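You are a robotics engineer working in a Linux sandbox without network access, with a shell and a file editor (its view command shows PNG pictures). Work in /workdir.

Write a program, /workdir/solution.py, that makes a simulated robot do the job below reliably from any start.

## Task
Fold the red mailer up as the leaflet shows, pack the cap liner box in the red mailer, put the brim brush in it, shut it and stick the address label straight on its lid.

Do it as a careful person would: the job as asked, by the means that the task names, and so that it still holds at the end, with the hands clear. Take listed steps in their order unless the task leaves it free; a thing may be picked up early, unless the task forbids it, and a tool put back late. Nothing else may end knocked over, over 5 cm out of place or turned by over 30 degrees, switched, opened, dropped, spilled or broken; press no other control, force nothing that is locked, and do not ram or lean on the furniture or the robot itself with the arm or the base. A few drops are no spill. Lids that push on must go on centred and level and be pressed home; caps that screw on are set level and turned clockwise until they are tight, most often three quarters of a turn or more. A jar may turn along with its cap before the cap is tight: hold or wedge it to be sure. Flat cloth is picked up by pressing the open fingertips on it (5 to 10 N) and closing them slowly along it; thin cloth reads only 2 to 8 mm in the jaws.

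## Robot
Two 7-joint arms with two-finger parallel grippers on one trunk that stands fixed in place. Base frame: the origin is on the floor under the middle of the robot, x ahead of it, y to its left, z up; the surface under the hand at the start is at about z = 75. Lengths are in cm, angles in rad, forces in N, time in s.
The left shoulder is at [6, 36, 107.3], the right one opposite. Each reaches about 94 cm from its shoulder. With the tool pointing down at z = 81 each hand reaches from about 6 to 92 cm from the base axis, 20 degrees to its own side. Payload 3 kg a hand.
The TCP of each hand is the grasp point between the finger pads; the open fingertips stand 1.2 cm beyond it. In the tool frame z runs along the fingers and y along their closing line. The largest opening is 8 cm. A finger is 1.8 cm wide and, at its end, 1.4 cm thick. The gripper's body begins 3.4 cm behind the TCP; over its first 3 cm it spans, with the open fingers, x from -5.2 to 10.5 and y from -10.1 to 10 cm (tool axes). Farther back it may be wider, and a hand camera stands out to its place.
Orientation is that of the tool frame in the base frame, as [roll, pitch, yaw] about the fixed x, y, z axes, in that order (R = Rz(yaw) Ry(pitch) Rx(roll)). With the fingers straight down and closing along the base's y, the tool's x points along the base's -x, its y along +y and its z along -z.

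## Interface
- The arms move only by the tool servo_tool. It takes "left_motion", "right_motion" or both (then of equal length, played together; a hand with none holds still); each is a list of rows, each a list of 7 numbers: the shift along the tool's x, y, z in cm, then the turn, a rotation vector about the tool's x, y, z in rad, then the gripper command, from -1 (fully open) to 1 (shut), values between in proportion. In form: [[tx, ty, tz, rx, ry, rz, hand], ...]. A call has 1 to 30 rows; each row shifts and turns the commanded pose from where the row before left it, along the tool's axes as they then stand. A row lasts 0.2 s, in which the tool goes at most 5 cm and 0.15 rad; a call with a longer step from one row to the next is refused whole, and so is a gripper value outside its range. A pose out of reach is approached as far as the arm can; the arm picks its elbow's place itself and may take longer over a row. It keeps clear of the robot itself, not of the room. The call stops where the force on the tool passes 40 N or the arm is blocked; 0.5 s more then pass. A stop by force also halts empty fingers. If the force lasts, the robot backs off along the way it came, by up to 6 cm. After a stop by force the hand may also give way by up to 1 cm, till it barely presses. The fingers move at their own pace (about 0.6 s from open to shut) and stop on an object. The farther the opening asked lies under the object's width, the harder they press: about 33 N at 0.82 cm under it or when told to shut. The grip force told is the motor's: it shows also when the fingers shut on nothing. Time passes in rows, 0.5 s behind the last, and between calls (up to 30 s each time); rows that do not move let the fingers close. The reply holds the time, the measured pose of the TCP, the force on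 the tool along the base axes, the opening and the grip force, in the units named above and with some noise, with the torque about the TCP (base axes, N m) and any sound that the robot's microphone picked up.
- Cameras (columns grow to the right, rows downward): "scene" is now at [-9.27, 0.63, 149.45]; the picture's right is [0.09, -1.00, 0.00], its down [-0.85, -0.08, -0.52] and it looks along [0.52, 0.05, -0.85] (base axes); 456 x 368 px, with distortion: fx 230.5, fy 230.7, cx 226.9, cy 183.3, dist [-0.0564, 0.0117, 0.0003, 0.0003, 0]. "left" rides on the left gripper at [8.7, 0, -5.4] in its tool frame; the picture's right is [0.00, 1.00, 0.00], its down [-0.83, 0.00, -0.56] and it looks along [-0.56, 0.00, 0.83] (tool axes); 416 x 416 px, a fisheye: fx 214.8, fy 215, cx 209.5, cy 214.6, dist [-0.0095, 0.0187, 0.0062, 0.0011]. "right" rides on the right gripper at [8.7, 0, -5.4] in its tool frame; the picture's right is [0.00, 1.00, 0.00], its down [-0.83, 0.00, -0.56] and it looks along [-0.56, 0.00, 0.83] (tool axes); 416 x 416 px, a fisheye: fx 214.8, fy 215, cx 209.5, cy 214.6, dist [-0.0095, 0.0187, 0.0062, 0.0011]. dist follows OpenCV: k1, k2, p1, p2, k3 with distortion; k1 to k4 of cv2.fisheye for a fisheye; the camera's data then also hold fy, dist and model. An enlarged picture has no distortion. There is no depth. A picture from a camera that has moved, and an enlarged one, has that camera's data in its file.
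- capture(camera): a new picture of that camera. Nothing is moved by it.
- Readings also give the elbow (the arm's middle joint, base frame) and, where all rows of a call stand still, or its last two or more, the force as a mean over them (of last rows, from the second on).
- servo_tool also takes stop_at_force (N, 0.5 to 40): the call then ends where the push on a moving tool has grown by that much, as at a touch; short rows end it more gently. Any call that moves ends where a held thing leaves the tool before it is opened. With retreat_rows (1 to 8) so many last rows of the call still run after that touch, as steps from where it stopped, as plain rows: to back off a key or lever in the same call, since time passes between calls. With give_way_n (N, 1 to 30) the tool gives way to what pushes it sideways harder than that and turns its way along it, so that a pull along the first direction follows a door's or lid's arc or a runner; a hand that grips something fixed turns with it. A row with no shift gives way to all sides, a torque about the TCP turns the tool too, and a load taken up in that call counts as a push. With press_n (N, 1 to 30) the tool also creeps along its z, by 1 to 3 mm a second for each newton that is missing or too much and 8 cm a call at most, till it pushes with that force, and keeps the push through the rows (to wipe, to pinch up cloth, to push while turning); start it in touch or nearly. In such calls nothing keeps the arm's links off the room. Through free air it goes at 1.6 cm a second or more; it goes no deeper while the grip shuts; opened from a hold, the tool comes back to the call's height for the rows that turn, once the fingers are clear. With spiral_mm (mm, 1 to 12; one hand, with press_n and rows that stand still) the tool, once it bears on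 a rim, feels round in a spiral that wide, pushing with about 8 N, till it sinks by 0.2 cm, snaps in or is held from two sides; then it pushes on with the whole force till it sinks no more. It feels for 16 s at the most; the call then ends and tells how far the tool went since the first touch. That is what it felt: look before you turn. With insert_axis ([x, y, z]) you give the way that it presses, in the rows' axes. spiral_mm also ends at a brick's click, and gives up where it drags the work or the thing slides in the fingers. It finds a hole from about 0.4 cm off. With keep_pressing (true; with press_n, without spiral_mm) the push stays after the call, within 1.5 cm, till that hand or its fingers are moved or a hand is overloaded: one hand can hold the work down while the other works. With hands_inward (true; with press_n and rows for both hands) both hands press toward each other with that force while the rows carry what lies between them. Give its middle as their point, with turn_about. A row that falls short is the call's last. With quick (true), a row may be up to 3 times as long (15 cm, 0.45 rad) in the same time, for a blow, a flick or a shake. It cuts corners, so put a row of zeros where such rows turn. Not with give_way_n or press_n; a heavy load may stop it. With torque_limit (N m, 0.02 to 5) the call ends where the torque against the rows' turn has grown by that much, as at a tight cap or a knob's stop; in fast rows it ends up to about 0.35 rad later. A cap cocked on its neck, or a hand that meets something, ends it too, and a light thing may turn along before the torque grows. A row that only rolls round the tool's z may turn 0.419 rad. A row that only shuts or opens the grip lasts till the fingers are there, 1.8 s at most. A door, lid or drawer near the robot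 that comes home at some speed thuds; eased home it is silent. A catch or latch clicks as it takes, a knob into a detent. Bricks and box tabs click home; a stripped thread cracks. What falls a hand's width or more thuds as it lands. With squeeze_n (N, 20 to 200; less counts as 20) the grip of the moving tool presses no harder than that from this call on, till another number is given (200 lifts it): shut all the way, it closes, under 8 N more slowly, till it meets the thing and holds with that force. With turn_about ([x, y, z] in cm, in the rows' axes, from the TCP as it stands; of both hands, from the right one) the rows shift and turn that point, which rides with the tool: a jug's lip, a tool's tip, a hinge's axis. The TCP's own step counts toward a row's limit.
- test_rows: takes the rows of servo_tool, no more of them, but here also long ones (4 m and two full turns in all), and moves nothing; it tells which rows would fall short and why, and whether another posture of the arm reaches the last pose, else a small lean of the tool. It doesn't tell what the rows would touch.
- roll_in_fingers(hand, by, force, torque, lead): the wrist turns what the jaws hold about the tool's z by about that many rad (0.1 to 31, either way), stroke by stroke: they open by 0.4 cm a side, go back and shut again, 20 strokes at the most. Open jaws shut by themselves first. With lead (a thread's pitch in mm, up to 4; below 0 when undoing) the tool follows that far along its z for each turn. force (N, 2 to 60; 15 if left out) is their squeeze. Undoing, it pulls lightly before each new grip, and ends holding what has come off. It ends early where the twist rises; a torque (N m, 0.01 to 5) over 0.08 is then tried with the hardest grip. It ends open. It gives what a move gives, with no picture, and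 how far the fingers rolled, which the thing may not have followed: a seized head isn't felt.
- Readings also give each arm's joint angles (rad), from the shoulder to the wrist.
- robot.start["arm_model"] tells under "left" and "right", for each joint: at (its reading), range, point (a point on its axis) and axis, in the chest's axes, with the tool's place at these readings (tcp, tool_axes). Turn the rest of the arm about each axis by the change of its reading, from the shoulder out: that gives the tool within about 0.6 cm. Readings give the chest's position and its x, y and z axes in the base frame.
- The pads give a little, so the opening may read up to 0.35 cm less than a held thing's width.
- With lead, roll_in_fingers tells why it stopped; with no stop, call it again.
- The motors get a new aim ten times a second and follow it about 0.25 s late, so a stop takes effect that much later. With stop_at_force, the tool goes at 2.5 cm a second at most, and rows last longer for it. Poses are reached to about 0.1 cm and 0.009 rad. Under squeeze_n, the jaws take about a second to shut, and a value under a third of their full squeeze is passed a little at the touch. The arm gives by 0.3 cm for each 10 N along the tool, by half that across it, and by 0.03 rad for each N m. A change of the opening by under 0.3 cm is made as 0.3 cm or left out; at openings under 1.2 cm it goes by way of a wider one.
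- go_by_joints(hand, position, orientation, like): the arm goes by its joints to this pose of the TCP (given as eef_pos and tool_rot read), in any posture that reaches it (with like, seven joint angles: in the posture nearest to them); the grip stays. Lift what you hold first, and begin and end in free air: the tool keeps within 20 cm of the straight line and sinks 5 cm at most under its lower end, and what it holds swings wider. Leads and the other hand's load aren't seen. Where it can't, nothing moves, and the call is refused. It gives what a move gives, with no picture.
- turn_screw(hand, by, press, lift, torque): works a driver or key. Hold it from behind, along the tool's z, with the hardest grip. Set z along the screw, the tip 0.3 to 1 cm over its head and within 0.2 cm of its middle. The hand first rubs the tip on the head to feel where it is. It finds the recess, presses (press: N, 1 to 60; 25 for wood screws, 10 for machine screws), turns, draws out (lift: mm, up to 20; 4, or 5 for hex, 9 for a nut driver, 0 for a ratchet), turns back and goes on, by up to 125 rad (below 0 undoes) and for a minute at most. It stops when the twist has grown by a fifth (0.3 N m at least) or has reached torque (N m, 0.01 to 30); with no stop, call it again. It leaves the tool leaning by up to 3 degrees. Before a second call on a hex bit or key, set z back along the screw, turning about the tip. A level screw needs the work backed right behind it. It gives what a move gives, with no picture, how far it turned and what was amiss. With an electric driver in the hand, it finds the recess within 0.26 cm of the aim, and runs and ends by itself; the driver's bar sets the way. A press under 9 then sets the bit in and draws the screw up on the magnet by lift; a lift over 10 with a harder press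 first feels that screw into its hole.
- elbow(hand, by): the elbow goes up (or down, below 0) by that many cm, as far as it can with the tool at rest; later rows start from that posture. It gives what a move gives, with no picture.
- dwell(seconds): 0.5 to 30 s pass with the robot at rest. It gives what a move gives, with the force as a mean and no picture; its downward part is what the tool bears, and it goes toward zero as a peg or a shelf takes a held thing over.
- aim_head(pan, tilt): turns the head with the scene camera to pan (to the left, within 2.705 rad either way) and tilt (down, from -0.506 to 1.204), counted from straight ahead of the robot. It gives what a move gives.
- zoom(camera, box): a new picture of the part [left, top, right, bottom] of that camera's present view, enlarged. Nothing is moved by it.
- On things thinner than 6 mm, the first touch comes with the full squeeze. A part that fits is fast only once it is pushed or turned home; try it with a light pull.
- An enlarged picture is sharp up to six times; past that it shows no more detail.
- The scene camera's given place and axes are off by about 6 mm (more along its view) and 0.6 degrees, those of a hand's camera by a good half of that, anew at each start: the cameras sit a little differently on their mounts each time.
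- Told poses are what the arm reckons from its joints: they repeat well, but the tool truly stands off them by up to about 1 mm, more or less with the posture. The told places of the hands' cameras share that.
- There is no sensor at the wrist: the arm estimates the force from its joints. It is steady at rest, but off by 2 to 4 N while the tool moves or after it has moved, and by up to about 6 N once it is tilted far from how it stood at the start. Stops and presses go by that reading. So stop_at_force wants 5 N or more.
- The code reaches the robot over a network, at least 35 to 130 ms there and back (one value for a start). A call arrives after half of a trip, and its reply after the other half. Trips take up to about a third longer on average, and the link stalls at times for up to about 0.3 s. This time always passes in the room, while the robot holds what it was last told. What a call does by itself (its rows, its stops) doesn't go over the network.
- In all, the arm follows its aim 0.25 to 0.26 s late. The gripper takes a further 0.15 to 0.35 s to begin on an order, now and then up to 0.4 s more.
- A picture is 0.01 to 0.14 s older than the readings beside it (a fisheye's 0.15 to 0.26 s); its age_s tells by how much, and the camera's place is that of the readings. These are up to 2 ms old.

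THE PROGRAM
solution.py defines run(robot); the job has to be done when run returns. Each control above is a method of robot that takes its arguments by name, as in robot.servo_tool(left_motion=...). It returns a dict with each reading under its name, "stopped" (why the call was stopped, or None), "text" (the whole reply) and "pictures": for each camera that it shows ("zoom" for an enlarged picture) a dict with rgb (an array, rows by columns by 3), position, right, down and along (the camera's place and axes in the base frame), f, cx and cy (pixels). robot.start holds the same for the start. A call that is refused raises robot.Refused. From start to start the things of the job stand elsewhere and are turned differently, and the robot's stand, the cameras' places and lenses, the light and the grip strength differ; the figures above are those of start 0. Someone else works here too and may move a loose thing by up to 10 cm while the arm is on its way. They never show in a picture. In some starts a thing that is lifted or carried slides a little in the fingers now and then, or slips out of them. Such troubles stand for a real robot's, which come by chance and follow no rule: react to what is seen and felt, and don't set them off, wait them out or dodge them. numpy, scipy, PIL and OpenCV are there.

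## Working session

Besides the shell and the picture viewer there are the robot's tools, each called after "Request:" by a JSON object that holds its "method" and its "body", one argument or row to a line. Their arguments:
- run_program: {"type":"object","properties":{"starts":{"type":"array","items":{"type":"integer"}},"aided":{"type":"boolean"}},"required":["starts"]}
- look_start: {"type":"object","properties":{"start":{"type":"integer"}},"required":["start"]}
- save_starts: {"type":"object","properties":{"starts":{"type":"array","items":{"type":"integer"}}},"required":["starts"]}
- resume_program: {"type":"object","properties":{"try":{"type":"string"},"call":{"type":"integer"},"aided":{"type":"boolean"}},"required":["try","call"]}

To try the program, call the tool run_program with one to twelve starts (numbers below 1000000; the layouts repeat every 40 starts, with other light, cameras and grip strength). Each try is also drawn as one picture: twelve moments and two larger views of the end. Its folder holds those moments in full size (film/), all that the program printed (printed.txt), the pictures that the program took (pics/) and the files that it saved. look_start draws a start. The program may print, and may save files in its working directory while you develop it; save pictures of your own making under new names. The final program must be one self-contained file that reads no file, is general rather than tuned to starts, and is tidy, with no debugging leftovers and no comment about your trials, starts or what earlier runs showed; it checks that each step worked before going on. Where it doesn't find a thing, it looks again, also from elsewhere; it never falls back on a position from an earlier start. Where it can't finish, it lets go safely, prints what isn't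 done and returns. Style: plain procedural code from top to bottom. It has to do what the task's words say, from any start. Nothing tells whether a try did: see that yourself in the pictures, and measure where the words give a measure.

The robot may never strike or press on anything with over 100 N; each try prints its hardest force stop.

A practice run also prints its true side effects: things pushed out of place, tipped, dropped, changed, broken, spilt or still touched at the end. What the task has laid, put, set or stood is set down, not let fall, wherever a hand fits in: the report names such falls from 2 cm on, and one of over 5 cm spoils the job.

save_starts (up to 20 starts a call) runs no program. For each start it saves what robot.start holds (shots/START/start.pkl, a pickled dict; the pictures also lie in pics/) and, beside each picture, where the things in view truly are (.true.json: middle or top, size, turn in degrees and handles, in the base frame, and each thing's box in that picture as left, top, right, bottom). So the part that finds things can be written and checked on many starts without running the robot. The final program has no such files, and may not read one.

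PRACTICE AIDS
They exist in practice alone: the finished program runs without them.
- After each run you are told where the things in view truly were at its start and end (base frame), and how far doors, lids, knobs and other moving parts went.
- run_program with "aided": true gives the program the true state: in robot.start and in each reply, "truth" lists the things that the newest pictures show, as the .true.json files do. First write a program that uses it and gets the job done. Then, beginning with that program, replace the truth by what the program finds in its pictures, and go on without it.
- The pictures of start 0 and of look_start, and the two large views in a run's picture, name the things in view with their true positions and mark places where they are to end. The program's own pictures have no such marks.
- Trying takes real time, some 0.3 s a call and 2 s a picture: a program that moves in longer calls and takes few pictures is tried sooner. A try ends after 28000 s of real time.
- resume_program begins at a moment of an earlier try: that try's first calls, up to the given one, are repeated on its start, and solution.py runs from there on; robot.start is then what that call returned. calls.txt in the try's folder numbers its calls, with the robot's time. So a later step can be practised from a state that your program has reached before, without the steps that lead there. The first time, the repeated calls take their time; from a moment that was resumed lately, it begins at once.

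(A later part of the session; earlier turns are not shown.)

Request:
{"method": "run_program", "body": {
  "starts": [63,64,65,66,71,74,77,78,43,48,52,61],
  "aided": true
}}

```text
start 63: the program ran to its end; ended at 1003 s after 652 calls; force stops 0; side effects: none; picture: runs/094_start63/film.png
truly, at the start (base frame, cm): red mailer middle [53.1, 20.2, 75.1], turned -91.0 degrees; cap liner box middle [53.6, -14.7, 76.6], turned -93.0 degrees; red mailer inside top [53.5, 20.2, 75.3], turned -91.0 degrees; brim brush middle [46.1, -14.3, 76.7], turned -93.0 degrees; address label middle [64.6, -15.2, 83.3], turned -93.0 degrees; red mailer left back ear middle [61.1, 30.1, 75.1], turned to 0.0 degrees (shut 90.0, open 0.0); red mailer left outer wall middle [53.4, 31.6, 75.1], turned to -0.0 degrees (shut 90.0, open 0.0); red mailer left wall top middle [53.4, 34.9, 75.1], turned to -0.0 degrees (shut 90.0, open 0.0); red mailer left inner wall middle [53.5, 38.2, 75.1], turned to -0.0 degrees (shut 90.0, open 0.0); red mailer left lid wing middle [69.0, 29.2, 75.1], turned to 0.0 degrees (shut 90.0, open 0.0); red mailer back wall middle [61.1, 20.0, 75.1], turned to -0.0 degrees (shut 90.0, open 0.0); red mailer left front ear middle [45.5, 30.5, 75.1], turned to -0.0 degrees (shut 90.0, open 0.0); label feeder middle [68.7, -15.4, 79.5], turned -93.0 degrees; red mailer lid middle [68.9, 19.8, 75.1], turned to -0.0 degrees (shut 90.0, open 0.0); red mailer front wall middle [45.2, 20.3, 75.1], turned to 0.0 degrees (shut 90.0, open 0.0); cap brush middle [70.9, -37.8, 76.6], turned -62.0 degrees
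truly, at the end (base frame, cm): red mailer middle [47.3, 19.4, 75.1], turned -101.0 degrees; cap liner box middle [47.9, 20.3, 76.1], turned -98.0 degrees; red mailer inside top [47.7, 19.3, 75.3], turned -101.0 degrees; brim brush middle [47.3, 19.7, 77.9], turned -100.0 degrees; address label middle [46.8, 16.7, 86.0], turned -102.0 degrees; red mailer left lid wing middle [48.4, 26.4, 82.9], turned to 91.4 degrees (shut 90.0, open 0.0); label feeder middle [68.9, -15.4, 79.5], turned -93.0 degrees; red mailer left wall top middle [48.7, 27.3, 81.3], turned to 88.1 degrees (shut 90.0, open 0.0); red mailer tuck flap middle [42.6, 20.2, 87.4], turned to 50.7 degrees (shut 90.0, open 0.0); parcel board middle [59.3, -14.9, 75.4], turned -93.0 degrees; cap brush middle [70.9, -37.8, 76.6], turned -62.0 degrees; red mailer left outer wall middle [48.8, 27.6, 78.2], turned to 89.6 degrees (shut 90.0, open 0.0); red mailer lid middle [48.6, 19.1, 84.5], turned to 45.7 degrees (shut 90.0, open 0.0); box lid middle [76.3, 55.8, 85.0], turned -88.0 degrees; baseball cap middle [79.4, 55.4, 82.4], its own corners [[66.5, 63.4, 78.8], [66.5, 49.1, 77.7], [87.3, 48.0, 81.0], [87.0, 61.6, 83.2]], 71% lying open; red mailer front wall middle [42.5, 20.3, 78.2], turned to 90.9 degrees (shut 90.0, open 0.0)
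truly, parts that move: red mailer left back ear turns from 90 (shut) to 0 (open) degrees: 0 at the start, -48.1 to 147.4 on the way, 89.4 at the end; red mailer left outer wall turns from 90 (shut) to 0 (open) degrees: -0 at the start, -0 to 90.4 on the way, 89.6 at the end; red mailer left wall top turns from 90 (shut) to 0 (open) degrees: -0 at the start, -0 to 97.5 on the way, 88.1 at the end; red mailer left inner wall turns from 90 (shut) to 0 (open) degrees: -0 at the start, -0 to 109.3 on the way, 91.2 at the end; red mailer left lid wing turns from 90 (shut) to 0 (open) degrees: 0 at the start, 0 to 158.5 on the way, 91.4 at the end; red mailer back wall turns from 90 (shut) to 0 (open) degrees: -0 at the start, -0 to 154.4 on the way, 91 at the end; red mailer left front ear turns from 90 (shut) to 0 (open) degrees: -0 at the start, -23 to 152.8 on the way, 89.4 at the end; red mailer lid turns from 90 (shut) to 0 (open) degrees: -0 at the start, -76.6 to 87.1 on the way, 45.7 at the end
Setback in trying to put the brim brush in: the brush has slipped out.
Setback in trying to shut the mailer: the mailer is not seen as it was expected.
Setback in trying to shut the mailer: the card has not stayed as it was folded.
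Setback in trying to stick the label on: the mailer is not seen as it was expected.
Setback in trying to stick the label on: the label is not on the lid.
Stopped: the label cannot be found. Not done: stick the label on.

start 64: the program ran to its end; ended at 737 s after 469 calls; force stops 1, the hardest at 40 N; side effects: none; picture: runs/094_start64/film.png
truly, at the start (base frame, cm): red mailer middle [51.2, 18.6, 75.1], turned -74.0 degrees; cap liner box middle [50.8, -17.0, 76.6], turned -90.0 degrees; red mailer inside top [51.6, 18.7, 75.3], turned -74.0 degrees; brim brush middle [43.3, -17.0, 76.7], turned -90.0 degrees; address label middle [61.8, -17.1, 83.3], turned -90.0 degrees; red mailer left lid wing middle [63.8, 31.9, 75.1], turned to 0.0 degrees (shut 90.0, open 0.0); red mailer left back ear middle [56.0, 30.4, 75.1], turned to 0.0 degrees (shut 90.0, open 0.0); label feeder middle [65.9, -17.1, 79.5], turned -90.0 degrees; red mailer lid middle [66.4, 22.8, 75.1], turned to -0.0 degrees (shut 90.0, open 0.0); parcel board middle [56.3, -17.1, 75.4], turned -90.0 degrees; red mailer back wall middle [58.9, 20.7, 75.1], turned to -0.0 degrees (shut 90.0, open 0.0); red mailer left outer wall middle [48.1, 29.5, 75.1], turned to -0.0 degrees (shut 90.0, open 0.0); red mailer left wall top middle [47.2, 32.8, 75.1], turned to -0.0 degrees (shut 90.0, open 0.0); box lid middle [71.3, 55.8, 85.0], turned -88.0 degrees; red mailer left inner wall middle [46.3, 36.0, 75.1], turned to -0.0 degrees (shut 90.0, open 0.0); red mailer tuck flap middle [73.5, 24.8, 75.1], turned to -0.0 degrees (shut 90.0, open 0.0)
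truly, at the end (base frame, cm): address label middle [51.0, 14.2, 81.2], turned -89.0 degrees; red mailer left wall top middle [50.7, 24.8, 81.3], turned to 90.0 degrees (shut 90.0, open 0.0); red mailer right wall top middle [51.0, 8.8, 81.2], turned to 94.7 degrees (shut 90.0, open 0.0); red mailer left outer wall middle [50.7, 25.1, 78.2], turned to 89.5 degrees (shut 90.0, open 0.0); red mailer right outer wall middle [51.0, 8.4, 78.2], turned to 89.6 degrees (shut 90.0, open 0.0); red mailer right lid wing middle [51.1, 9.6, 78.8], turned to 90.9 degrees (shut 90.0, open 0.0); red mailer left inner wall middle [50.7, 24.4, 78.3], turned to 89.3 degrees (shut 90.0, open 0.0); red mailer right inner wall middle [51.0, 9.2, 78.2], turned to 84.6 degrees (shut 90.0, open 0.0); red mailer lid middle [50.9, 16.8, 81.0], turned to 91.5 degrees (shut 90.0, open 0.0); red mailer front wall middle [45.9, 16.7, 78.2], turned to 89.2 degrees (shut 90.0, open 0.0); red mailer tuck flap middle [46.2, 16.7, 78.1], turned to 88.1 degrees (shut 90.0, open 0.0); parcel board middle [56.3, -17.1, 75.4], turned -90.0 degrees; red mailer back wall middle [55.7, 16.9, 78.2], turned to 91.2 degrees (shut 90.0, open 0.0); label feeder middle [65.9, -17.1, 79.5], turned -90.0 degrees; box lid middle [71.3, 55.8, 85.0], turned -88.0 degrees; baseball cap middle [72.2, 56.4, 79.9], its own corners [[57.3, 62.9, 76.5], [58.3, 48.0, 76.3], [79.3, 48.8, 76.5], [85.0, 65.7, 81.2]], 68% lying open
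truly, parts that move: red mailer left lid wing turns from 90 (shut) to 0 (open) degrees: 0 at the start, -0.4 to 158.7 on the way, 92 at the end; red mailer left back ear turns from 90 (shut) to 0 (open) degrees: 0 at the start, -45.7 to 145.5 on the way, 89.4 at the end; red mailer lid turns from 90 (shut) to 0 (open) degrees: -0 at the start, -77 to 91.5 on the way, 91.5 at the end; red mailer back wall turns from 90 (shut) to 0 (open) degrees: -0 at the start, -0 to 153.7 on the way, 91.2 at the end; red mailer left outer wall turns from 90 (shut) to 0 (open) degrees: -0 at the start, -0.4 to 90.4 on the way, 89.5 at the end; red mailer left wall top turns from 90 (shut) to 0 (open) degrees: -0 at the start, -0 to 97.4 on the way, 90 at the end; red mailer left inner wall turns from 90 (shut) to 0 (open) degrees: -0 at the start, -0 to 109.1 on the way, 89.3 at the end; red mailer tuck flap turns from 90 (shut) to 0 (open) degrees: -0 at the start, -1.4 to 119 on the way, 88.1 at the end
The mailer is folded, packed, shut and labelled.

start 65: the program ran to its end; ended at 753 s after 469 calls; force stops 0; side effects: none; picture: runs/094_start65/film.png
truly, at the start (base frame, cm): red mailer middle [54.7, 5.4, 75.1], turned -60.0 degrees; cap liner box middle [58.9, -22.8, 76.6], turned -93.0 degrees; red mailer inside top [55.1, 5.5, 75.3], turned -60.0 degrees; brim brush middle [51.4, -22.4, 76.7], turned -93.0 degrees; address label middle [69.9, -23.5, 83.3], turned -93.0 degrees; red mailer back wall middle [61.6, 9.3, 75.1], turned to -0.0 degrees (shut 90.0, open 0.0); red mailer left back ear middle [56.5, 18.0, 75.1], turned to 0.0 degrees (shut 90.0, open 0.0); red mailer left outer wall middle [49.1, 15.2, 75.1], turned to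 -0.0 degrees (shut 90.0, open 0.0); red mailer lid middle [68.4, 13.2, 75.1], turned to -0.0 degrees (shut 90.0, open 0.0); red mailer left lid wing middle [63.7, 21.3, 75.1], turned to 0.0 degrees (shut 90.0, open 0.0); red mailer left wall top middle [47.4, 18.2, 75.1], turned to -0.0 degrees (shut 90.0, open 0.0); red mailer right back ear middle [66.5, 0.4, 75.1], turned to 0.0 degrees (shut 90.0, open 0.0); red mailer left inner wall middle [45.7, 21.0, 75.1], turned to -0.0 degrees (shut 90.0, open 0.0); red mailer front wall middle [47.9, 1.4, 75.1], turned to 0.0 degrees (shut 90.0, open 0.0); red mailer left front ear middle [42.9, 10.3, 75.1], turned to -0.0 degrees (shut 90.0, open 0.0); parcel board middle [64.4, -23.1, 75.4], turned -93.0 degrees
truly, at the end (base frame, cm): red mailer middle [50.7, 12.5, 75.1], turned -90.0 degrees; address label middle [50.6, 9.8, 81.2], turned -89.0 degrees; red mailer left wall top middle [50.7, 20.5, 81.3], turned to 88.3 degrees (shut 90.0, open 0.0); red mailer right wall top middle [50.8, 4.5, 81.2], turned to 94.8 degrees (shut 90.0, open 0.0); red mailer right front ear middle [48.0, 4.5, 78.1], turned to 89.4 degrees (shut 90.0, open 0.0); red mailer left outer wall middle [50.7, 20.8, 78.2], turned to 89.5 degrees (shut 90.0, open 0.0); red mailer right outer wall middle [50.8, 4.1, 78.2], turned to 89.6 degrees (shut 90.0, open 0.0); red mailer left lid wing middle [50.8, 19.6, 78.8], turned to 91.5 degrees (shut 90.0, open 0.0); red mailer right lid wing middle [50.9, 5.3, 78.8], turned to 91.4 degrees (shut 90.0, open 0.0); red mailer left inner wall middle [50.7, 20.1, 78.3], turned to 91.1 degrees (shut 90.0, open 0.0); red mailer right inner wall middle [50.8, 4.9, 78.2], turned to 84.6 degrees (shut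 90.0, open 0.0); red mailer lid middle [50.8, 12.5, 81.0], turned to 91.5 degrees (shut 90.0, open 0.0); red mailer front wall middle [45.8, 12.5, 78.2], turned to 89.2 degrees (shut 90.0, open 0.0); red mailer tuck flap middle [46.1, 12.5, 78.1], turned to 88.1 degrees (shut 90.0, open 0.0); red mailer back wall middle [55.6, 12.5, 78.2], turned to 91.3 degrees (shut 90.0, open 0.0); parcel board middle [64.4, -23.1, 75.4], turned -93.0 degrees
truly, parts that move: red mailer back wall turns from 90 (shut) to 0 (open) degrees: -0 at the start, -0 to 153 on the way, 91.3 at the end; red mailer left back ear turns from 90 (shut) to 0 (open) degrees: 0 at the start, -43.5 to 148 on the way, 89.4 at the end; red mailer left outer wall turns from 90 (shut) to 0 (open) degrees: -0 at the start, -0 to 90.4 on the way, 89.5 at the end; red mailer lid turns from 90 (shut) to 0 (open) degrees: -0 at the start, -77 to 91.5 on the way, 91.5 at the end; red mailer left lid wing turns from 90 (shut) to 0 (open) degrees: 0 at the start, 0 to 157.7 on the way, 91.5 at the end; red mailer left wall top turns from 90 (shut) to 0 (open) degrees: -0 at the start, -0 to 97.3 on the way, 88.3 at the end; red mailer right back ear turns from 90 (shut) to 0 (open) degrees: 0 at the start, -43.5 to 145.8 on the way, 89.4 at the end; red mailer left inner wall turns from 90 (shut) to 0 (open) degrees: -0 at the start, -0 to 107.6 on the way, 91.1 at the end
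The mailer is folded, packed, shut and labelled.

start 66: the program ran to its end; ended at 703 s after 428 calls; force stops 0; side effects: none; picture: runs/094_start66/film.png
truly, at the start (base frame, cm): red mailer middle [59.1, 19.3, 75.1], turned -73.0 degrees; cap liner box middle [63.8, -13.3, 76.6], turned -84.0 degrees; red mailer inside top [59.4, 19.5, 75.3], turned -73.0 degrees; brim brush middle [56.3, -14.1, 76.7], turned -84.0 degrees; address label middle [74.7, -12.1, 83.3], turned -84.0 degrees; parcel board middle [69.2, -12.7, 75.4], turned -84.0 degrees; red mailer left front ear middle [48.6, 26.7, 75.1], turned to -0.0 degrees (shut 90.0, open 0.0); red mailer left outer wall middle [55.6, 30.2, 75.1], turned to -0.0 degrees (shut 90.0, open 0.0); red mailer left wall top middle [54.6, 33.4, 75.1], turned to -0.0 degrees (shut 90.0, open 0.0); red mailer front wall middle [51.5, 17.0, 75.1], turned to 0.0 degrees (shut 90.0, open 0.0); red mailer left inner wall middle [53.6, 36.6, 75.1], turned to -0.0 degrees (shut 90.0, open 0.0); red mailer left back ear middle [63.5, 31.3, 75.1], turned to 0.0 degrees (shut 90.0, open 0.0); label feeder middle [78.8, -11.7, 79.5], turned -84.0 degrees; red mailer right inner wall middle [64.5, 2.1, 75.1], turned to -0.0 degrees (shut 90.0, open 0.0); red mailer back wall middle [66.7, 21.7, 75.1], turned to -0.0 degrees (shut 90.0, open 0.0); red mailer right front ear middle [54.7, 7.3, 75.1], turned to -0.0 degrees (shut 90.0, open 0.0)
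truly, at the end (base frame, cm): address label middle [52.9, 18.7, 81.2], turned -89.0 degrees; red mailer left wall top middle [52.5, 29.4, 81.3], turned to 88.2 degrees (shut 90.0, open 0.0); red mailer right wall top middle [52.7, 13.3, 81.2], turned to 94.5 degrees (shut 90.0, open 0.0); red mailer right front ear middle [49.9, 13.3, 78.1], turned to 89.4 degrees (shut 90.0, open 0.0); red mailer left outer wall middle [52.5, 29.7, 78.2], turned to 89.5 degrees (shut 90.0, open 0.0); red mailer right outer wall middle [52.7, 13.0, 78.2], turned to 89.6 degrees (shut 90.0, open 0.0); red mailer right lid wing middle [52.9, 14.2, 78.8], turned to 91.5 degrees (shut 90.0, open 0.0); red mailer left inner wall middle [52.5, 29.0, 78.3], turned to 91.1 degrees (shut 90.0, open 0.0); red mailer right inner wall middle [52.7, 13.7, 78.2], turned to 84.8 degrees (shut 90.0, open 0.0); red mailer lid middle [52.6, 21.3, 81.0], turned to 91.5 degrees (shut 90.0, open 0.0); red mailer front wall middle [47.7, 21.3, 78.2], turned to 89.2 degrees (shut 90.0, open 0.0); red mailer tuck flap middle [48.0, 21.3, 78.1], turned to 88.1 degrees (shut 90.0, open 0.0); red mailer back wall middle [57.5, 21.4, 78.2], turned to 91.2 degrees (shut 90.0, open 0.0); parcel board middle [69.2, -12.7, 75.4], turned -84.0 degrees; label feeder middle [78.7, -11.7, 79.5], turned -84.0 degrees; box lid middle [81.3, 60.8, 85.0], turned -88.0 degrees
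truly, parts that move: red mailer left front ear turns from 90 (shut) to 0 (open) degrees: -0 at the start, -24.4 to 150.2 on the way, 89.4 at the end; red mailer left outer wall turns from 90 (shut) to 0 (open) degrees: -0 at the start, -0 to 90.4 on the way, 89.5 at the end; red mailer left wall top turns from 90 (shut) to 0 (open) degrees: -0 at the start, -0 to 96.9 on the way, 88.2 at the end; red mailer front wall turns from 90 (shut) to 0 (open) degrees: 0 at the start, 0 to 147.1 on the way, 89.2 at the end; red mailer left inner wall turns from 90 (shut) to 0 (open) degrees: -0 at the start, -0 to 109.1 on the way, 91.1 at the end; red mailer left back ear turns from 90 (shut) to 0 (open) degrees: 0 at the start, -39.2 to 149.6 on the way, 89.4 at the end; red mailer right inner wall turns from 90 (shut) to 0 (open) degrees: -0 at the start, -0 to 109.5 on the way, 84.8 at the end; red mailer back wall turns from 90 (shut) to 0 (open) degrees: -0 at the start, -0 to 151.9 on the way, 91.2 at the end
The mailer is folded, packed, shut and labelled.

start 71: the program ran to its end; ended at 685 s after 443 calls; force stops 0; side effects: none; picture: runs/094_start71/film.png
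truly, at the start (base frame, cm): red mailer middle [47.6, 28.2, 75.1], turned -74.0 degrees; cap liner box middle [49.5, -9.0, 76.6], turned -88.0 degrees; red mailer inside top [48.0, 28.3, 75.3], turned -74.0 degrees; brim brush middle [42.0, -9.2, 76.7], turned -88.0 degrees; address label middle [60.6, -8.7, 83.3], turned -88.0 degrees; red mailer front wall middle [40.1, 25.9, 75.1], turned to 0.0 degrees (shut 90.0, open 0.0); red mailer left front ear middle [37.3, 35.7, 75.1], turned to -0.0 degrees (shut 90.0, open 0.0); red mailer left outer wall middle [44.4, 39.1, 75.1], turned to -0.0 degrees (shut 90.0, open 0.0); label feeder middle [64.6, -8.6, 79.5], turned -88.0 degrees; red mailer back wall middle [55.3, 30.4, 75.1], turned to -0.0 degrees (shut 90.0, open 0.0); red mailer right front ear middle [43.0, 16.2, 75.1], turned to -0.0 degrees (shut 90.0, open 0.0); red mailer right outer wall middle [50.9, 17.2, 75.1], turned to -0.0 degrees (shut 90.0, open 0.0); red mailer left wall top middle [43.4, 42.3, 75.1], turned to -0.0 degrees (shut 90.0, open 0.0); red mailer left back ear middle [52.2, 40.1, 75.1], turned to 0.0 degrees (shut 90.0, open 0.0); red mailer right back ear middle [58.0, 20.7, 75.1], turned to 0.0 degrees (shut 90.0, open 0.0); red mailer right wall top middle [51.8, 14.0, 75.1], turned to -0.0 degrees (shut 90.0, open 0.0)
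truly, at the end (base frame, cm): address label middle [51.9, 22.4, 81.2], turned -89.0 degrees; red mailer left wall top middle [51.6, 33.0, 81.3], turned to 90.0 degrees (shut 90.0, open 0.0); red mailer right wall top middle [51.6, 17.0, 81.2], turned to 94.7 degrees (shut 90.0, open 0.0); red mailer right front ear middle [48.8, 17.0, 78.1], turned to 89.4 degrees (shut 90.0, open 0.0); red mailer left outer wall middle [51.6, 33.4, 78.2], turned to 89.5 degrees (shut 90.0, open 0.0); red mailer right outer wall middle [51.6, 16.6, 78.2], turned to 89.6 degrees (shut 90.0, open 0.0); red mailer right lid wing middle [51.8, 17.8, 78.8], turned to 90.8 degrees (shut 90.0, open 0.0); red mailer left inner wall middle [51.6, 32.6, 78.3], turned to 89.3 degrees (shut 90.0, open 0.0); red mailer right inner wall middle [51.6, 17.4, 78.2], turned to 84.6 degrees (shut 90.0, open 0.0); red mailer lid middle [51.6, 25.0, 81.0], turned to 91.5 degrees (shut 90.0, open 0.0); red mailer front wall middle [46.7, 25.0, 78.2], turned to 89.2 degrees (shut 90.0, open 0.0); red mailer tuck flap middle [47.0, 25.0, 78.1], turned to 88.1 degrees (shut 90.0, open 0.0); parcel board middle [55.2, -8.9, 75.4], turned -89.0 degrees; red mailer back wall middle [56.4, 25.0, 78.2], turned to 91.3 degrees (shut 90.0, open 0.0); label feeder middle [64.8, -8.6, 79.5], turned -89.0 degrees; box lid middle [71.3, 65.8, 85.0], turned -88.0 degrees
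truly, parts that move: red mailer front wall turns from 90 (shut) to 0 (open) degrees: 0 at the start, 0 to 145.7 on the way, 89.2 at the end; red mailer left front ear turns from 90 (shut) to 0 (open) degrees: -0 at the start, -20.6 to 151.2 on the way, 89.4 at the end; red mailer left outer wall turns from 90 (shut) to 0 (open) degrees: -0 at the start, -0 to 90.4 on the way, 89.5 at the end; red mailer back wall turns from 90 (shut) to 0 (open) degrees: -0 at the start, -0 to 153.7 on the way, 91.3 at the end; red mailer right front ear turns from 90 (shut) to 0 (open) degrees: -0 at the start, -20.6 to 151.4 on the way, 89.4 at the end; red mailer right outer wall turns from 90 (shut) to 0 (open) degrees: -0 at the start, -0.8 to 90.4 on the way, 89.6 at the end; red mailer left wall top turns from 90 (shut) to 0 (open) degrees: -0 at the start, -0 to 97.2 on the way, 90 at the end; red mailer left back ear turns from 90 (shut) to 0 (open) degrees: 0 at the start, -45.8 to 146 on the way, 89.4 at the end
The mailer is folded, packed, shut and labelled.

start 74: the program ran to its end; ended at 709 s after 441 calls; force stops 0; side effects: none; picture: runs/094_start74/film.png
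truly, at the start (base frame, cm): red mailer middle [62.6, 24.1, 75.1], turned -105.0 degrees; cap liner box middle [65.5, -11.7, 76.6], turned -85.0 degrees; red mailer inside top [62.9, 24.0, 75.3], turned -105.0 degrees; brim brush middle [58.0, -12.3, 76.7], turned -85.0 degrees; address label middle [76.5, -10.7, 83.3], turned -85.0 degrees; red mailer left outer wall middle [65.5, 35.2, 75.1], turned to -0.0 degrees (shut 90.0, open 0.0); red mailer left front ear middle [57.6, 35.9, 75.1], turned to -0.0 degrees (shut 90.0, open 0.0); red mailer right inner wall middle [57.9, 6.7, 75.1], turned to -0.0 degrees (shut 90.0, open 0.0); red mailer front wall middle [54.9, 26.2, 75.1], turned to 0.0 degrees (shut 90.0, open 0.0); red mailer left wall top middle [66.4, 38.4, 75.1], turned to -0.0 degrees (shut 90.0, open 0.0); parcel board middle [71.0, -11.2, 75.4], turned -85.0 degrees; red mailer left back ear middle [72.7, 31.9, 75.1], turned to 0.0 degrees (shut 90.0, open 0.0); red mailer left inner wall middle [67.2, 41.6, 75.1], turned to -0.0 degrees (shut 90.0, open 0.0); red mailer back wall middle [70.3, 22.1, 75.1], turned to -0.0 degrees (shut 90.0, open 0.0); red mailer right wall top middle [58.7, 9.9, 75.1], turned to -0.0 degrees (shut 90.0, open 0.0); red mailer right front ear middle [52.4, 16.4, 75.1], turned to -0.0 degrees (shut 90.0, open 0.0)
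truly, at the end (base frame, cm): address label middle [58.3, 20.1, 81.2], turned -90.0 degrees; red mailer right wall top middle [58.1, 14.7, 81.2], turned to 94.7 degrees (shut 90.0, open 0.0); red mailer left wall top middle [58.1, 30.8, 81.3], turned to 89.9 degrees (shut 90.0, open 0.0); red mailer right front ear middle [55.3, 14.7, 78.1], turned to 89.4 degrees (shut 90.0, open 0.0); red mailer right outer wall middle [58.1, 14.4, 78.2], turned to 89.6 degrees (shut 90.0, open 0.0); red mailer left outer wall middle [58.1, 31.1, 78.2], turned to 89.5 degrees (shut 90.0, open 0.0); red mailer right lid wing middle [58.3, 15.6, 78.8], turned to 91.3 degrees (shut 90.0, open 0.0); red mailer left lid wing middle [58.3, 29.9, 78.8], turned to 90.8 degrees (shut 90.0, open 0.0); red mailer right inner wall middle [58.1, 15.1, 78.2], turned to 84.6 degrees (shut 90.0, open 0.0); red mailer left inner wall middle [58.1, 30.4, 78.3], turned to 89.4 degrees (shut 90.0, open 0.0); red mailer lid middle [58.2, 22.7, 81.0], turned to 91.5 degrees (shut 90.0, open 0.0); red mailer front wall middle [53.2, 22.7, 78.2], turned to 89.2 degrees (shut 90.0, open 0.0); red mailer tuck flap middle [53.5, 22.7, 78.1], turned to 88.1 degrees (shut 90.0, open 0.0); red mailer back wall middle [63.0, 22.7, 78.2], turned to 91.3 degrees (shut 90.0, open 0.0); parcel board middle [71.0, -11.2, 75.4], turned -85.0 degrees; label feeder middle [80.5, -10.3, 79.5], turned -85.0 degrees
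truly, parts that move: red mailer left outer wall turns from 90 (shut) to 0 (open) degrees: -0 at the start, -0.7 to 90.4 on the way, 89.5 at the end; red mailer left front ear turns from 90 (shut) to 0 (open) degrees: -0 at the start, -18.6 to 154.1 on the way, 89.4 at the end; red mailer right inner wall turns from 90 (shut) to 0 (open) degrees: -0 at the start, -0 to 110.8 on the way, 84.6 at the end; red mailer front wall turns from 90 (shut) to 0 (open) degrees: 0 at the start, 0 to 144.9 on the way, 89.2 at the end; red mailer left wall top turns from 90 (shut) to 0 (open) degrees: -0 at the start, -0 to 97.4 on the way, 89.9 at the end; red mailer left back ear turns from 90 (shut) to 0 (open) degrees: 0 at the start, -38.7 to 146.6 on the way, 89.4 at the end; red mailer left inner wall turns from 90 (shut) to 0 (open) degrees: -0 at the start, -0 to 109.6 on the way, 89.4 at the end; red mailer back wall turns from 90 (shut) to 0 (open) degrees: -0 at the start, -0.9 to 151.7 on the way, 91.3 at the end
The mailer is folded, packed, shut and labelled.

start 77: the program ran to its end; ended at 765 s after 482 calls; force stops 0; side effects: none; picture: runs/094_start77/film.png
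truly, at the start (base frame, cm): red mailer middle [56.9, 17.1, 75.1], turned -136.0 degrees; cap liner box middle [57.5, -15.7, 76.6], turned -101.0 degrees; red mailer inside top [57.2, 16.8, 75.3], turned -136.0 degrees; brim brush middle [50.1, -14.3, 76.7], turned -101.0 degrees; address label middle [68.3, -17.7, 83.3], turned -101.0 degrees; parcel board middle [62.9, -16.7, 75.4], turned -101.0 degrees; label feeder middle [72.3, -18.5, 79.5], turned -101.0 degrees; red mailer left outer wall middle [65.1, 25.1, 75.1], turned to -0.0 degrees (shut 90.0, open 0.0); red mailer left back ear middle [69.6, 18.6, 75.1], turned to 0.0 degrees (shut 90.0, open 0.0); red mailer left wall top middle [67.5, 27.4, 75.1], turned to -0.0 degrees (shut 90.0, open 0.0); red mailer left inner wall middle [69.9, 29.7, 75.1], turned to -0.0 degrees (shut 90.0, open 0.0); red mailer back wall middle [62.5, 11.4, 75.1], turned to -0.0 degrees (shut 90.0, open 0.0); red mailer left front ear middle [58.7, 29.8, 75.1], turned to -0.0 degrees (shut 90.0, open 0.0); red mailer right lid wing middle [61.1, -0.7, 75.1], turned to 0.0 degrees (shut 90.0, open 0.0); red mailer left lid wing middle [74.6, 12.4, 75.1], turned to 0.0 degrees (shut 90.0, open 0.0); cap brush middle [70.9, -37.8, 76.6], turned -62.0 degrees
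truly, at the end (base frame, cm): address label middle [50.2, 17.5, 81.2], turned -87.0 degrees; red mailer left wall top middle [49.8, 28.2, 81.3], turned to 90.4 degrees (shut 90.0, open 0.0); red mailer right wall top middle [50.4, 12.2, 81.2], turned to 94.7 degrees (shut 90.0, open 0.0); red mailer right front ear middle [47.6, 12.1, 78.1], turned to 89.4 degrees (shut 90.0, open 0.0); red mailer left outer wall middle [49.8, 28.5, 78.2], turned to 89.5 degrees (shut 90.0, open 0.0); red mailer right outer wall middle [50.4, 11.8, 78.2], turned to 89.6 degrees (shut 90.0, open 0.0); red mailer left inner wall middle [49.9, 27.8, 78.3], turned to 88.9 degrees (shut 90.0, open 0.0); red mailer right lid wing middle [50.5, 13.0, 78.8], turned to 90.8 degrees (shut 90.0, open 0.0); red mailer right inner wall middle [50.4, 12.5, 78.2], turned to 84.6 degrees (shut 90.0, open 0.0); red mailer lid middle [50.1, 20.2, 81.0], turned to 91.5 degrees (shut 90.0, open 0.0); red mailer front wall middle [45.2, 20.0, 78.2], turned to 89.2 degrees (shut 90.0, open 0.0); red mailer tuck flap middle [45.5, 20.0, 78.1], turned to 88.1 degrees (shut 90.0, open 0.0); red mailer back wall middle [54.9, 20.3, 78.2], turned to 91.2 degrees (shut 90.0, open 0.0); parcel board middle [63.1, -16.8, 75.4], turned -100.0 degrees; box lid middle [76.3, 55.8, 85.0], turned -88.0 degrees; label feeder middle [72.5, -18.5, 79.5], turned -100.0 degrees
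truly, parts that move: red mailer left outer wall turns from 90 (shut) to 0 (open) degrees: -0 at the start, -0 to 90.4 on the way, 89.5 at the end; red mailer left back ear turns from 90 (shut) to 0 (open) degrees: 0 at the start, -44.9 to 147.7 on the way, 89.4 at the end; red mailer left wall top turns from 90 (shut) to 0 (open) degrees: -0 at the start, -0 to 97.3 on the way, 90.4 at the end; red mailer left inner wall turns from 90 (shut) to 0 (open) degrees: -0 at the start, -0 to 109.3 on the way, 88.9 at the end; red mailer back wall turns from 90 (shut) to 0 (open) degrees: -0 at the start, -0 to 153.4 on the way, 91.2 at the end; red mailer left front ear turns from 90 (shut) to 0 (open) degrees: -0 at the start, -23 to 152.1 on the way, 89.4 at the end; red mailer right lid wing turns from 90 (shut) to 0 (open) degrees: 0 at the start, 0 to 156.6 on the way, 90.8 at the end; red mailer left lid wing turns from 90 (shut) to 0 (open) degrees: 0 at the start, 0 to 159.4 on the way, 92 at the end
The mailer is folded, packed, shut and labelled.

start 78: the program ran to its end; ended at 730 s after 480 calls; force stops 0; side effects: none; picture: runs/094_start78/film.png
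truly, at the start (base frame, cm): red mailer middle [59.4, 13.7, 75.1], turned -111.0 degrees; cap liner box middle [55.9, -19.1, 76.6], turned -92.0 degrees; red mailer inside top [59.8, 13.6, 75.3], turned -111.0 degrees; brim brush middle [48.4, -18.8, 76.7], turned -92.0 degrees; address label middle [66.9, -19.4, 83.3], turned -92.0 degrees; red mailer left outer wall middle [63.5, 24.3, 75.1], turned to -0.0 degrees (shut 90.0, open 0.0); red mailer left wall top middle [64.7, 27.5, 75.1], turned to -0.0 degrees (shut 90.0, open 0.0); red mailer left back ear middle [70.3, 20.4, 75.1], turned to 0.0 degrees (shut 90.0, open 0.0); red mailer left inner wall middle [65.9, 30.6, 75.1], turned to -0.0 degrees (shut 90.0, open 0.0); red mailer left front ear middle [55.7, 25.9, 75.1], turned to -0.0 degrees (shut 90.0, open 0.0); parcel board middle [61.4, -19.2, 75.4], turned -92.0 degrees; label feeder middle [71.0, -19.5, 79.5], turned -92.0 degrees; red mailer back wall middle [66.8, 10.8, 75.1], turned to -0.0 degrees (shut 90.0, open 0.0); red mailer left lid wing middle [77.4, 16.9, 75.1], turned to 0.0 degrees (shut 90.0, open 0.0); red mailer front wall middle [52.0, 16.5, 75.1], turned to 0.0 degrees (shut 90.0, open 0.0); red mailer lid middle [74.1, 8.1, 75.1], turned to -0.0 degrees (shut 90.0, open 0.0)
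truly, at the end (base frame, cm): red mailer middle [51.1, 15.5, 75.1], turned -91.0 degrees; address label middle [51.1, 12.7, 81.2], turned -90.0 degrees; red mailer left wall top middle [51.2, 23.5, 81.3], turned to 89.5 degrees (shut 90.0, open 0.0); red mailer right wall top middle [51.0, 7.4, 81.2], turned to 94.7 degrees (shut 90.0, open 0.0); red mailer left outer wall middle [51.2, 23.8, 78.2], turned to 89.5 degrees (shut 90.0, open 0.0); red mailer right outer wall middle [51.0, 7.1, 78.2], turned to 89.6 degrees (shut 90.0, open 0.0); red mailer left lid wing middle [51.4, 22.6, 78.8], turned to 90.8 degrees (shut 90.0, open 0.0); red mailer right lid wing middle [51.1, 8.3, 78.8], turned to 91.1 degrees (shut 90.0, open 0.0); red mailer left inner wall middle [51.2, 23.1, 78.3], turned to 89.8 degrees (shut 90.0, open 0.0); red mailer right inner wall middle [51.0, 7.8, 78.2], turned to 84.6 degrees (shut 90.0, open 0.0); red mailer lid middle [51.1, 15.5, 81.0], turned to 91.5 degrees (shut 90.0, open 0.0); red mailer front wall middle [46.1, 15.5, 78.2], turned to 89.2 degrees (shut 90.0, open 0.0); red mailer tuck flap middle [46.4, 15.5, 78.1], turned to 88.1 degrees (shut 90.0, open 0.0); red mailer back wall middle [55.9, 15.4, 78.2], turned to 91.3 degrees (shut 90.0, open 0.0); parcel board middle [61.3, -19.2, 75.4], turned -92.0 degrees; label feeder middle [70.9, -19.5, 79.5], turned -92.0 degrees
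truly, parts that move: red mailer left outer wall turns from 90 (shut) to 0 (open) degrees: -0 at the start, -0 to 90.4 on the way, 89.5 at the end; red mailer left wall top turns from 90 (shut) to 0 (open) degrees: -0 at the start, -0 to 97.2 on the way, 89.5 at the end; red mailer left back ear turns from 90 (shut) to 0 (open) degrees: 0 at the start, -42.2 to 147.1 on the way, 89.4 at the end; red mailer left inner wall turns from 90 (shut) to 0 (open) degrees: -0 at the start, -0 to 109.3 on the way, 89.8 at the end; red mailer left front ear turns from 90 (shut) to 0 (open) degrees: -0 at the start, -21.2 to 152.6 on the way, 89.4 at the end; red mailer back wall turns from 90 (shut) to 0 (open) degrees: -0 at the start, -0 to 152.7 on the way, 91.3 at the end; red mailer left lid wing turns from 90 (shut) to 0 (open) degrees: 0 at the start, 0 to 156.5 on the way, 90.8 at the end; red mailer front wall turns from 90 (shut) to 0 (open) degrees: 0 at the start, 0 to 145.9 on the way, 89.2 at the end
The mailer is folded, packed, shut and labelled.

start 43: the program ran to its end; ended at 728 s after 458 calls; force stops 0; side effects: none; picture: runs/094_start43/film.png
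truly, at the start (base frame, cm): red mailer middle [49.7, 20.3, 75.1], turned -111.0 degrees; cap liner box middle [52.3, -9.6, 76.6], turned -84.0 degrees; red mailer inside top [50.1, 20.2, 75.3], turned -111.0 degrees; brim brush middle [44.9, -10.5, 76.7], turned -84.0 degrees; address label middle [63.3, -8.4, 83.3], turned -84.0 degrees; red mailer left back ear middle [60.7, 26.9, 75.1], turned to 0.0 degrees (shut 90.0, open 0.0); red mailer left wall top middle [55.2, 34.1, 75.1], turned to -0.0 degrees (shut 90.0, open 0.0); red mailer left outer wall middle [53.9, 30.9, 75.1], turned to -0.0 degrees (shut 90.0, open 0.0); red mailer left lid wing middle [67.8, 23.3, 75.1], turned to 0.0 degrees (shut 90.0, open 0.0); red mailer left inner wall middle [56.4, 37.1, 75.1], turned to -0.0 degrees (shut 90.0, open 0.0); parcel board middle [57.8, -9.0, 75.4], turned -84.0 degrees; label feeder middle [67.3, -8.0, 79.5], turned -84.0 degrees; red mailer back wall middle [57.2, 17.4, 75.1], turned to -0.0 degrees (shut 90.0, open 0.0); red mailer lid middle [64.4, 14.5, 75.1], turned to -0.0 degrees (shut 90.0, open 0.0); red mailer left front ear middle [46.2, 32.6, 75.1], turned to -0.0 degrees (shut 90.0, open 0.0); mailer leaflet middle [89.0, 21.0, 88.3], turned -90.0 degrees
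truly, at the end (base frame, cm): address label middle [51.1, 21.8, 81.2], turned -89.0 degrees; red mailer left wall top middle [50.6, 32.5, 81.3], turned to 89.8 degrees (shut 90.0, open 0.0); red mailer right wall top middle [50.8, 16.5, 81.2], turned to 94.6 degrees (shut 90.0, open 0.0); red mailer left outer wall middle [50.6, 32.8, 78.2], turned to 89.5 degrees (shut 90.0, open 0.0); red mailer right outer wall middle [50.8, 16.1, 78.2], turned to 89.6 degrees (shut 90.0, open 0.0); red mailer left lid wing middle [50.7, 31.6, 78.8], turned to 91.6 degrees (shut 90.0, open 0.0); red mailer left inner wall middle [50.6, 32.1, 78.3], turned to 89.6 degrees (shut 90.0, open 0.0); red mailer right lid wing middle [50.9, 17.4, 78.8], turned to 91.5 degrees (shut 90.0, open 0.0); red mailer right inner wall middle [50.8, 16.9, 78.2], turned to 84.7 degrees (shut 90.0, open 0.0); red mailer lid middle [50.7, 24.5, 81.0], turned to 91.5 degrees (shut 90.0, open 0.0); red mailer front wall middle [45.7, 24.4, 78.2], turned to 89.2 degrees (shut 90.0, open 0.0); red mailer tuck flap middle [46.0, 24.4, 78.1], turned to 88.1 degrees (shut 90.0, open 0.0); red mailer back wall middle [55.5, 24.6, 78.2], turned to 91.3 degrees (shut 90.0, open 0.0); parcel board middle [57.8, -9.0, 75.4], turned -84.0 degrees; label feeder middle [67.3, -8.0, 79.5], turned -84.0 degrees; box lid middle [71.5, 60.9, 85.0], turned -88.0 degrees
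truly, parts that move: red mailer left back ear turns from 90 (shut) to 0 (open) degrees: 0 at the start, -53.3 to 149.2 on the way, 89.4 at the end; red mailer left wall top turns from 90 (shut) to 0 (open) degrees: -0 at the start, -0 to 97.1 on the way, 89.8 at the end; red mailer left outer wall turns from 90 (shut) to 0 (open) degrees: -0 at the start, -0 to 90.4 on the way, 89.5 at the end; red mailer left lid wing turns from 90 (shut) to 0 (open) degrees: 0 at the start, -0.1 to 157.8 on the way, 91.6 at the end; red mailer left inner wall turns from 90 (shut) to 0 (open) degrees: -0 at the start, -0 to 109 on the way, 89.6 at the end; red mailer back wall turns from 90 (shut) to 0 (open) degrees: -0 at the start, -0 to 155.9 on the way, 91.3 at the end; red mailer lid turns from 90 (shut) to 0 (open) degrees: -0 at the start, -76.6 to 91.5 on the way, 91.5 at the end; red mailer left front ear turns from 90 (shut) to 0 (open) degrees: -0 at the start, -19.7 to 153.6 on the way, 89.4 at the end
The mailer is folded, packed, shut and labelled.

start 48: the program ran to its end; ended at 888 s after 508 calls; force stops 0; side effects: none; picture: runs/094_start48/film.png
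truly, at the start (base frame, cm): red mailer middle [59.4, 11.0, 75.1], turned -77.0 degrees; cap liner box middle [59.0, -28.5, 76.6], turned -84.0 degrees; red mailer inside top [59.7, 11.1, 75.3], turned -77.0 degrees; brim brush middle [51.6, -29.2, 76.7], turned -84.0 degrees; address label middle [70.0, -27.4, 83.3], turned -84.0 degrees; red mailer back wall middle [67.1, 12.8, 75.1], turned to -0.0 degrees (shut 90.0, open 0.0); red mailer front wall middle [51.7, 9.1, 75.1], turned to 0.0 degrees (shut 90.0, open 0.0); red mailer right outer wall middle [62.0, -0.1, 75.1], turned to -0.0 degrees (shut 90.0, open 0.0); parcel board middle [64.5, -28.0, 75.4], turned -84.0 degrees; red mailer right back ear middle [69.3, 2.9, 75.1], turned to 0.0 degrees (shut 90.0, open 0.0); red mailer left outer wall middle [56.7, 22.1, 75.1], turned to -0.0 degrees (shut 90.0, open 0.0); red mailer right front ear middle [54.1, -0.7, 75.1], turned to -0.0 degrees (shut 90.0, open 0.0); red mailer left back ear middle [64.6, 22.6, 75.1], turned to 0.0 degrees (shut 90.0, open 0.0); red mailer left front ear middle [49.4, 19.0, 75.1], turned to -0.0 degrees (shut 90.0, open 0.0); red mailer right wall top middle [62.8, -3.4, 75.1], turned to -0.0 degrees (shut 90.0, open 0.0); label feeder middle [74.0, -27.0, 79.5], turned -84.0 degrees
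truly, at the end (base frame, cm): red mailer middle [52.0, 7.4, 75.2], turned -86.0 degrees; cap liner box middle [52.6, 6.8, 76.2], turned -88.0 degrees; red mailer inside top [52.4, 7.4, 75.3], turned -86.0 degrees; brim brush middle [52.6, 7.1, 77.9], turned -86.0 degrees; address label middle [70.0, -27.4, 83.3], turned -84.0 degrees; red mailer left lid wing middle [59.1, 15.1, 85.7], turned to 91.3 degrees (shut 90.0, open 0.0); parcel board middle [64.5, -28.0, 75.4], turned -84.0 degrees; label feeder middle [74.0, -27.0, 79.5], turned -84.0 degrees; red mailer left wall top middle [51.4, 15.4, 81.3], turned to 84.6 degrees (shut 90.0, open 0.0); red mailer left outer wall middle [51.3, 15.7, 78.2], turned to 89.6 degrees (shut 90.0, open 0.0); red mailer left inner wall middle [51.4, 15.0, 78.3], turned to 94.7 degrees (shut 90.0, open 0.0); red mailer right lid wing middle [60.1, 0.8, 85.7], turned to 91.3 degrees (shut 90.0, open 0.0); red mailer left back ear middle [54.2, 15.6, 78.1], turned to 89.4 degrees (shut 90.0, open 0.0); red mailer tuck flap middle [64.9, 8.4, 89.3], turned to 52.1 degrees (shut 90.0, open 0.0); red mailer right wall top middle [52.5, -0.6, 81.2], turned to 94.8 degrees (shut 90.0, open 0.0); box lid middle [81.3, 45.8, 85.0], turned -88.0 degrees
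truly, parts that move: red mailer back wall turns from 90 (shut) to 0 (open) degrees: -0 at the start, -0 to 151.7 on the way, 89.3 at the end; red mailer front wall turns from 90 (shut) to 0 (open) degrees: 0 at the start, 0 to 146.8 on the way, 89.9 at the end; red mailer right outer wall turns from 90 (shut) to 0 (open) degrees: -0 at the start, -0.7 to 90.4 on the way, 89.6 at the end; red mailer right back ear turns from 90 (shut) to 0 (open) degrees: 0 at the start, -38.7 to 144.3 on the way, 89.4 at the end; red mailer left outer wall turns from 90 (shut) to 0 (open) degrees: -0 at the start, -1.5 to 90.4 on the way, 89.6 at the end; red mailer right front ear turns from 90 (shut) to 0 (open) degrees: -0 at the start, -23.6 to 151.6 on the way, 89.4 at the end; red mailer left back ear turns from 90 (shut) to 0 (open) degrees: 0 at the start, -38.7 to 147.7 on the way, 89.4 at the end; red mailer left front ear turns from 90 (shut) to 0 (open) degrees: -0 at the start, -23.6 to 149.6 on the way, 89.4 at the end
Setback in trying to put the brim brush in: the brush has slipped out.
Setback in trying to put the brim brush in: the brush has been moved.
Setback in trying to put the brim brush in: the brush has been moved.
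Setback in trying to put the brim brush in: the brush is not in the mailer.
Stopped: the brush cannot be found. Not done: put the brim brush in; shut the mailer; stick the label on.

start 52: the program ran to its end; ended at 829 s after 531 calls; force stops 0; side effects: none; picture: runs/094_start52/film.png
truly, at the start (base frame, cm): red mailer middle [54.5, 14.4, 75.1], turned -91.0 degrees; cap liner box middle [55.7, -20.3, 76.6], turned -74.0 degrees; red mailer inside top [54.9, 14.4, 75.3], turned -91.0 degrees; brim brush middle [48.5, -22.3, 76.7], turned -74.0 degrees; address label middle [66.3, -17.4, 83.3], turned -74.0 degrees; red mailer left front ear middle [46.9, 24.7, 75.1], turned to -0.0 degrees (shut 90.0, open 0.0); red mailer left outer wall middle [54.8, 25.8, 75.1], turned to -0.0 degrees (shut 90.0, open 0.0); red mailer front wall middle [46.6, 14.6, 75.1], turned to 0.0 degrees (shut 90.0, open 0.0); red mailer left wall top middle [54.8, 29.2, 75.1], turned to -0.0 degrees (shut 90.0, open 0.0); red mailer left inner wall middle [54.9, 32.5, 75.1], turned to -0.0 degrees (shut 90.0, open 0.0); parcel board middle [61.0, -18.8, 75.4], turned -74.0 degrees; label feeder middle [70.2, -16.3, 79.5], turned -74.0 degrees; red mailer left back ear middle [62.5, 24.4, 75.1], turned to 0.0 degrees (shut 90.0, open 0.0); red mailer back wall middle [62.5, 14.2, 75.1], turned to -0.0 degrees (shut 90.0, open 0.0); red mailer right front ear middle [46.5, 4.4, 75.1], turned to -0.0 degrees (shut 90.0, open 0.0); red mailer right outer wall middle [54.3, 3.0, 75.1], turned to -0.0 degrees (shut 90.0, open 0.0)
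truly, at the end (base frame, cm): red mailer middle [51.1, 15.6, 75.1], turned -91.0 degrees; address label middle [51.3, 12.9, 81.2], turned -91.0 degrees; red mailer left wall top middle [51.3, 23.6, 81.3], turned to 89.8 degrees (shut 90.0, open 0.0); red mailer right wall top middle [51.0, 7.6, 81.2], turned to 94.8 degrees (shut 90.0, open 0.0); red mailer right front ear middle [48.2, 7.6, 78.1], turned to 89.4 degrees (shut 90.0, open 0.0); red mailer left outer wall middle [51.3, 23.9, 78.2], turned to 89.5 degrees (shut 90.0, open 0.0); red mailer right outer wall middle [51.0, 7.2, 78.2], turned to 89.6 degrees (shut 90.0, open 0.0); red mailer left lid wing middle [51.4, 22.8, 78.8], turned to 89.9 degrees (shut 90.0, open 0.0); red mailer right lid wing middle [51.2, 8.4, 78.8], turned to 91.5 degrees (shut 90.0, open 0.0); red mailer left inner wall middle [51.3, 23.2, 78.3], turned to 89.6 degrees (shut 90.0, open 0.0); red mailer right inner wall middle [51.0, 8.0, 78.2], turned to 84.5 degrees (shut 90.0, open 0.0); red mailer lid middle [51.2, 15.6, 81.0], turned to 91.5 degrees (shut 90.0, open 0.0); red mailer front wall middle [46.2, 15.7, 78.2], turned to 89.2 degrees (shut 90.0, open 0.0); red mailer tuck flap middle [46.5, 15.7, 78.1], turned to 88.1 degrees (shut 90.0, open 0.0); red mailer back wall middle [56.0, 15.5, 78.2], turned to 91.3 degrees (shut 90.0, open 0.0); parcel board middle [61.0, -18.8, 75.4], turned -74.0 degrees
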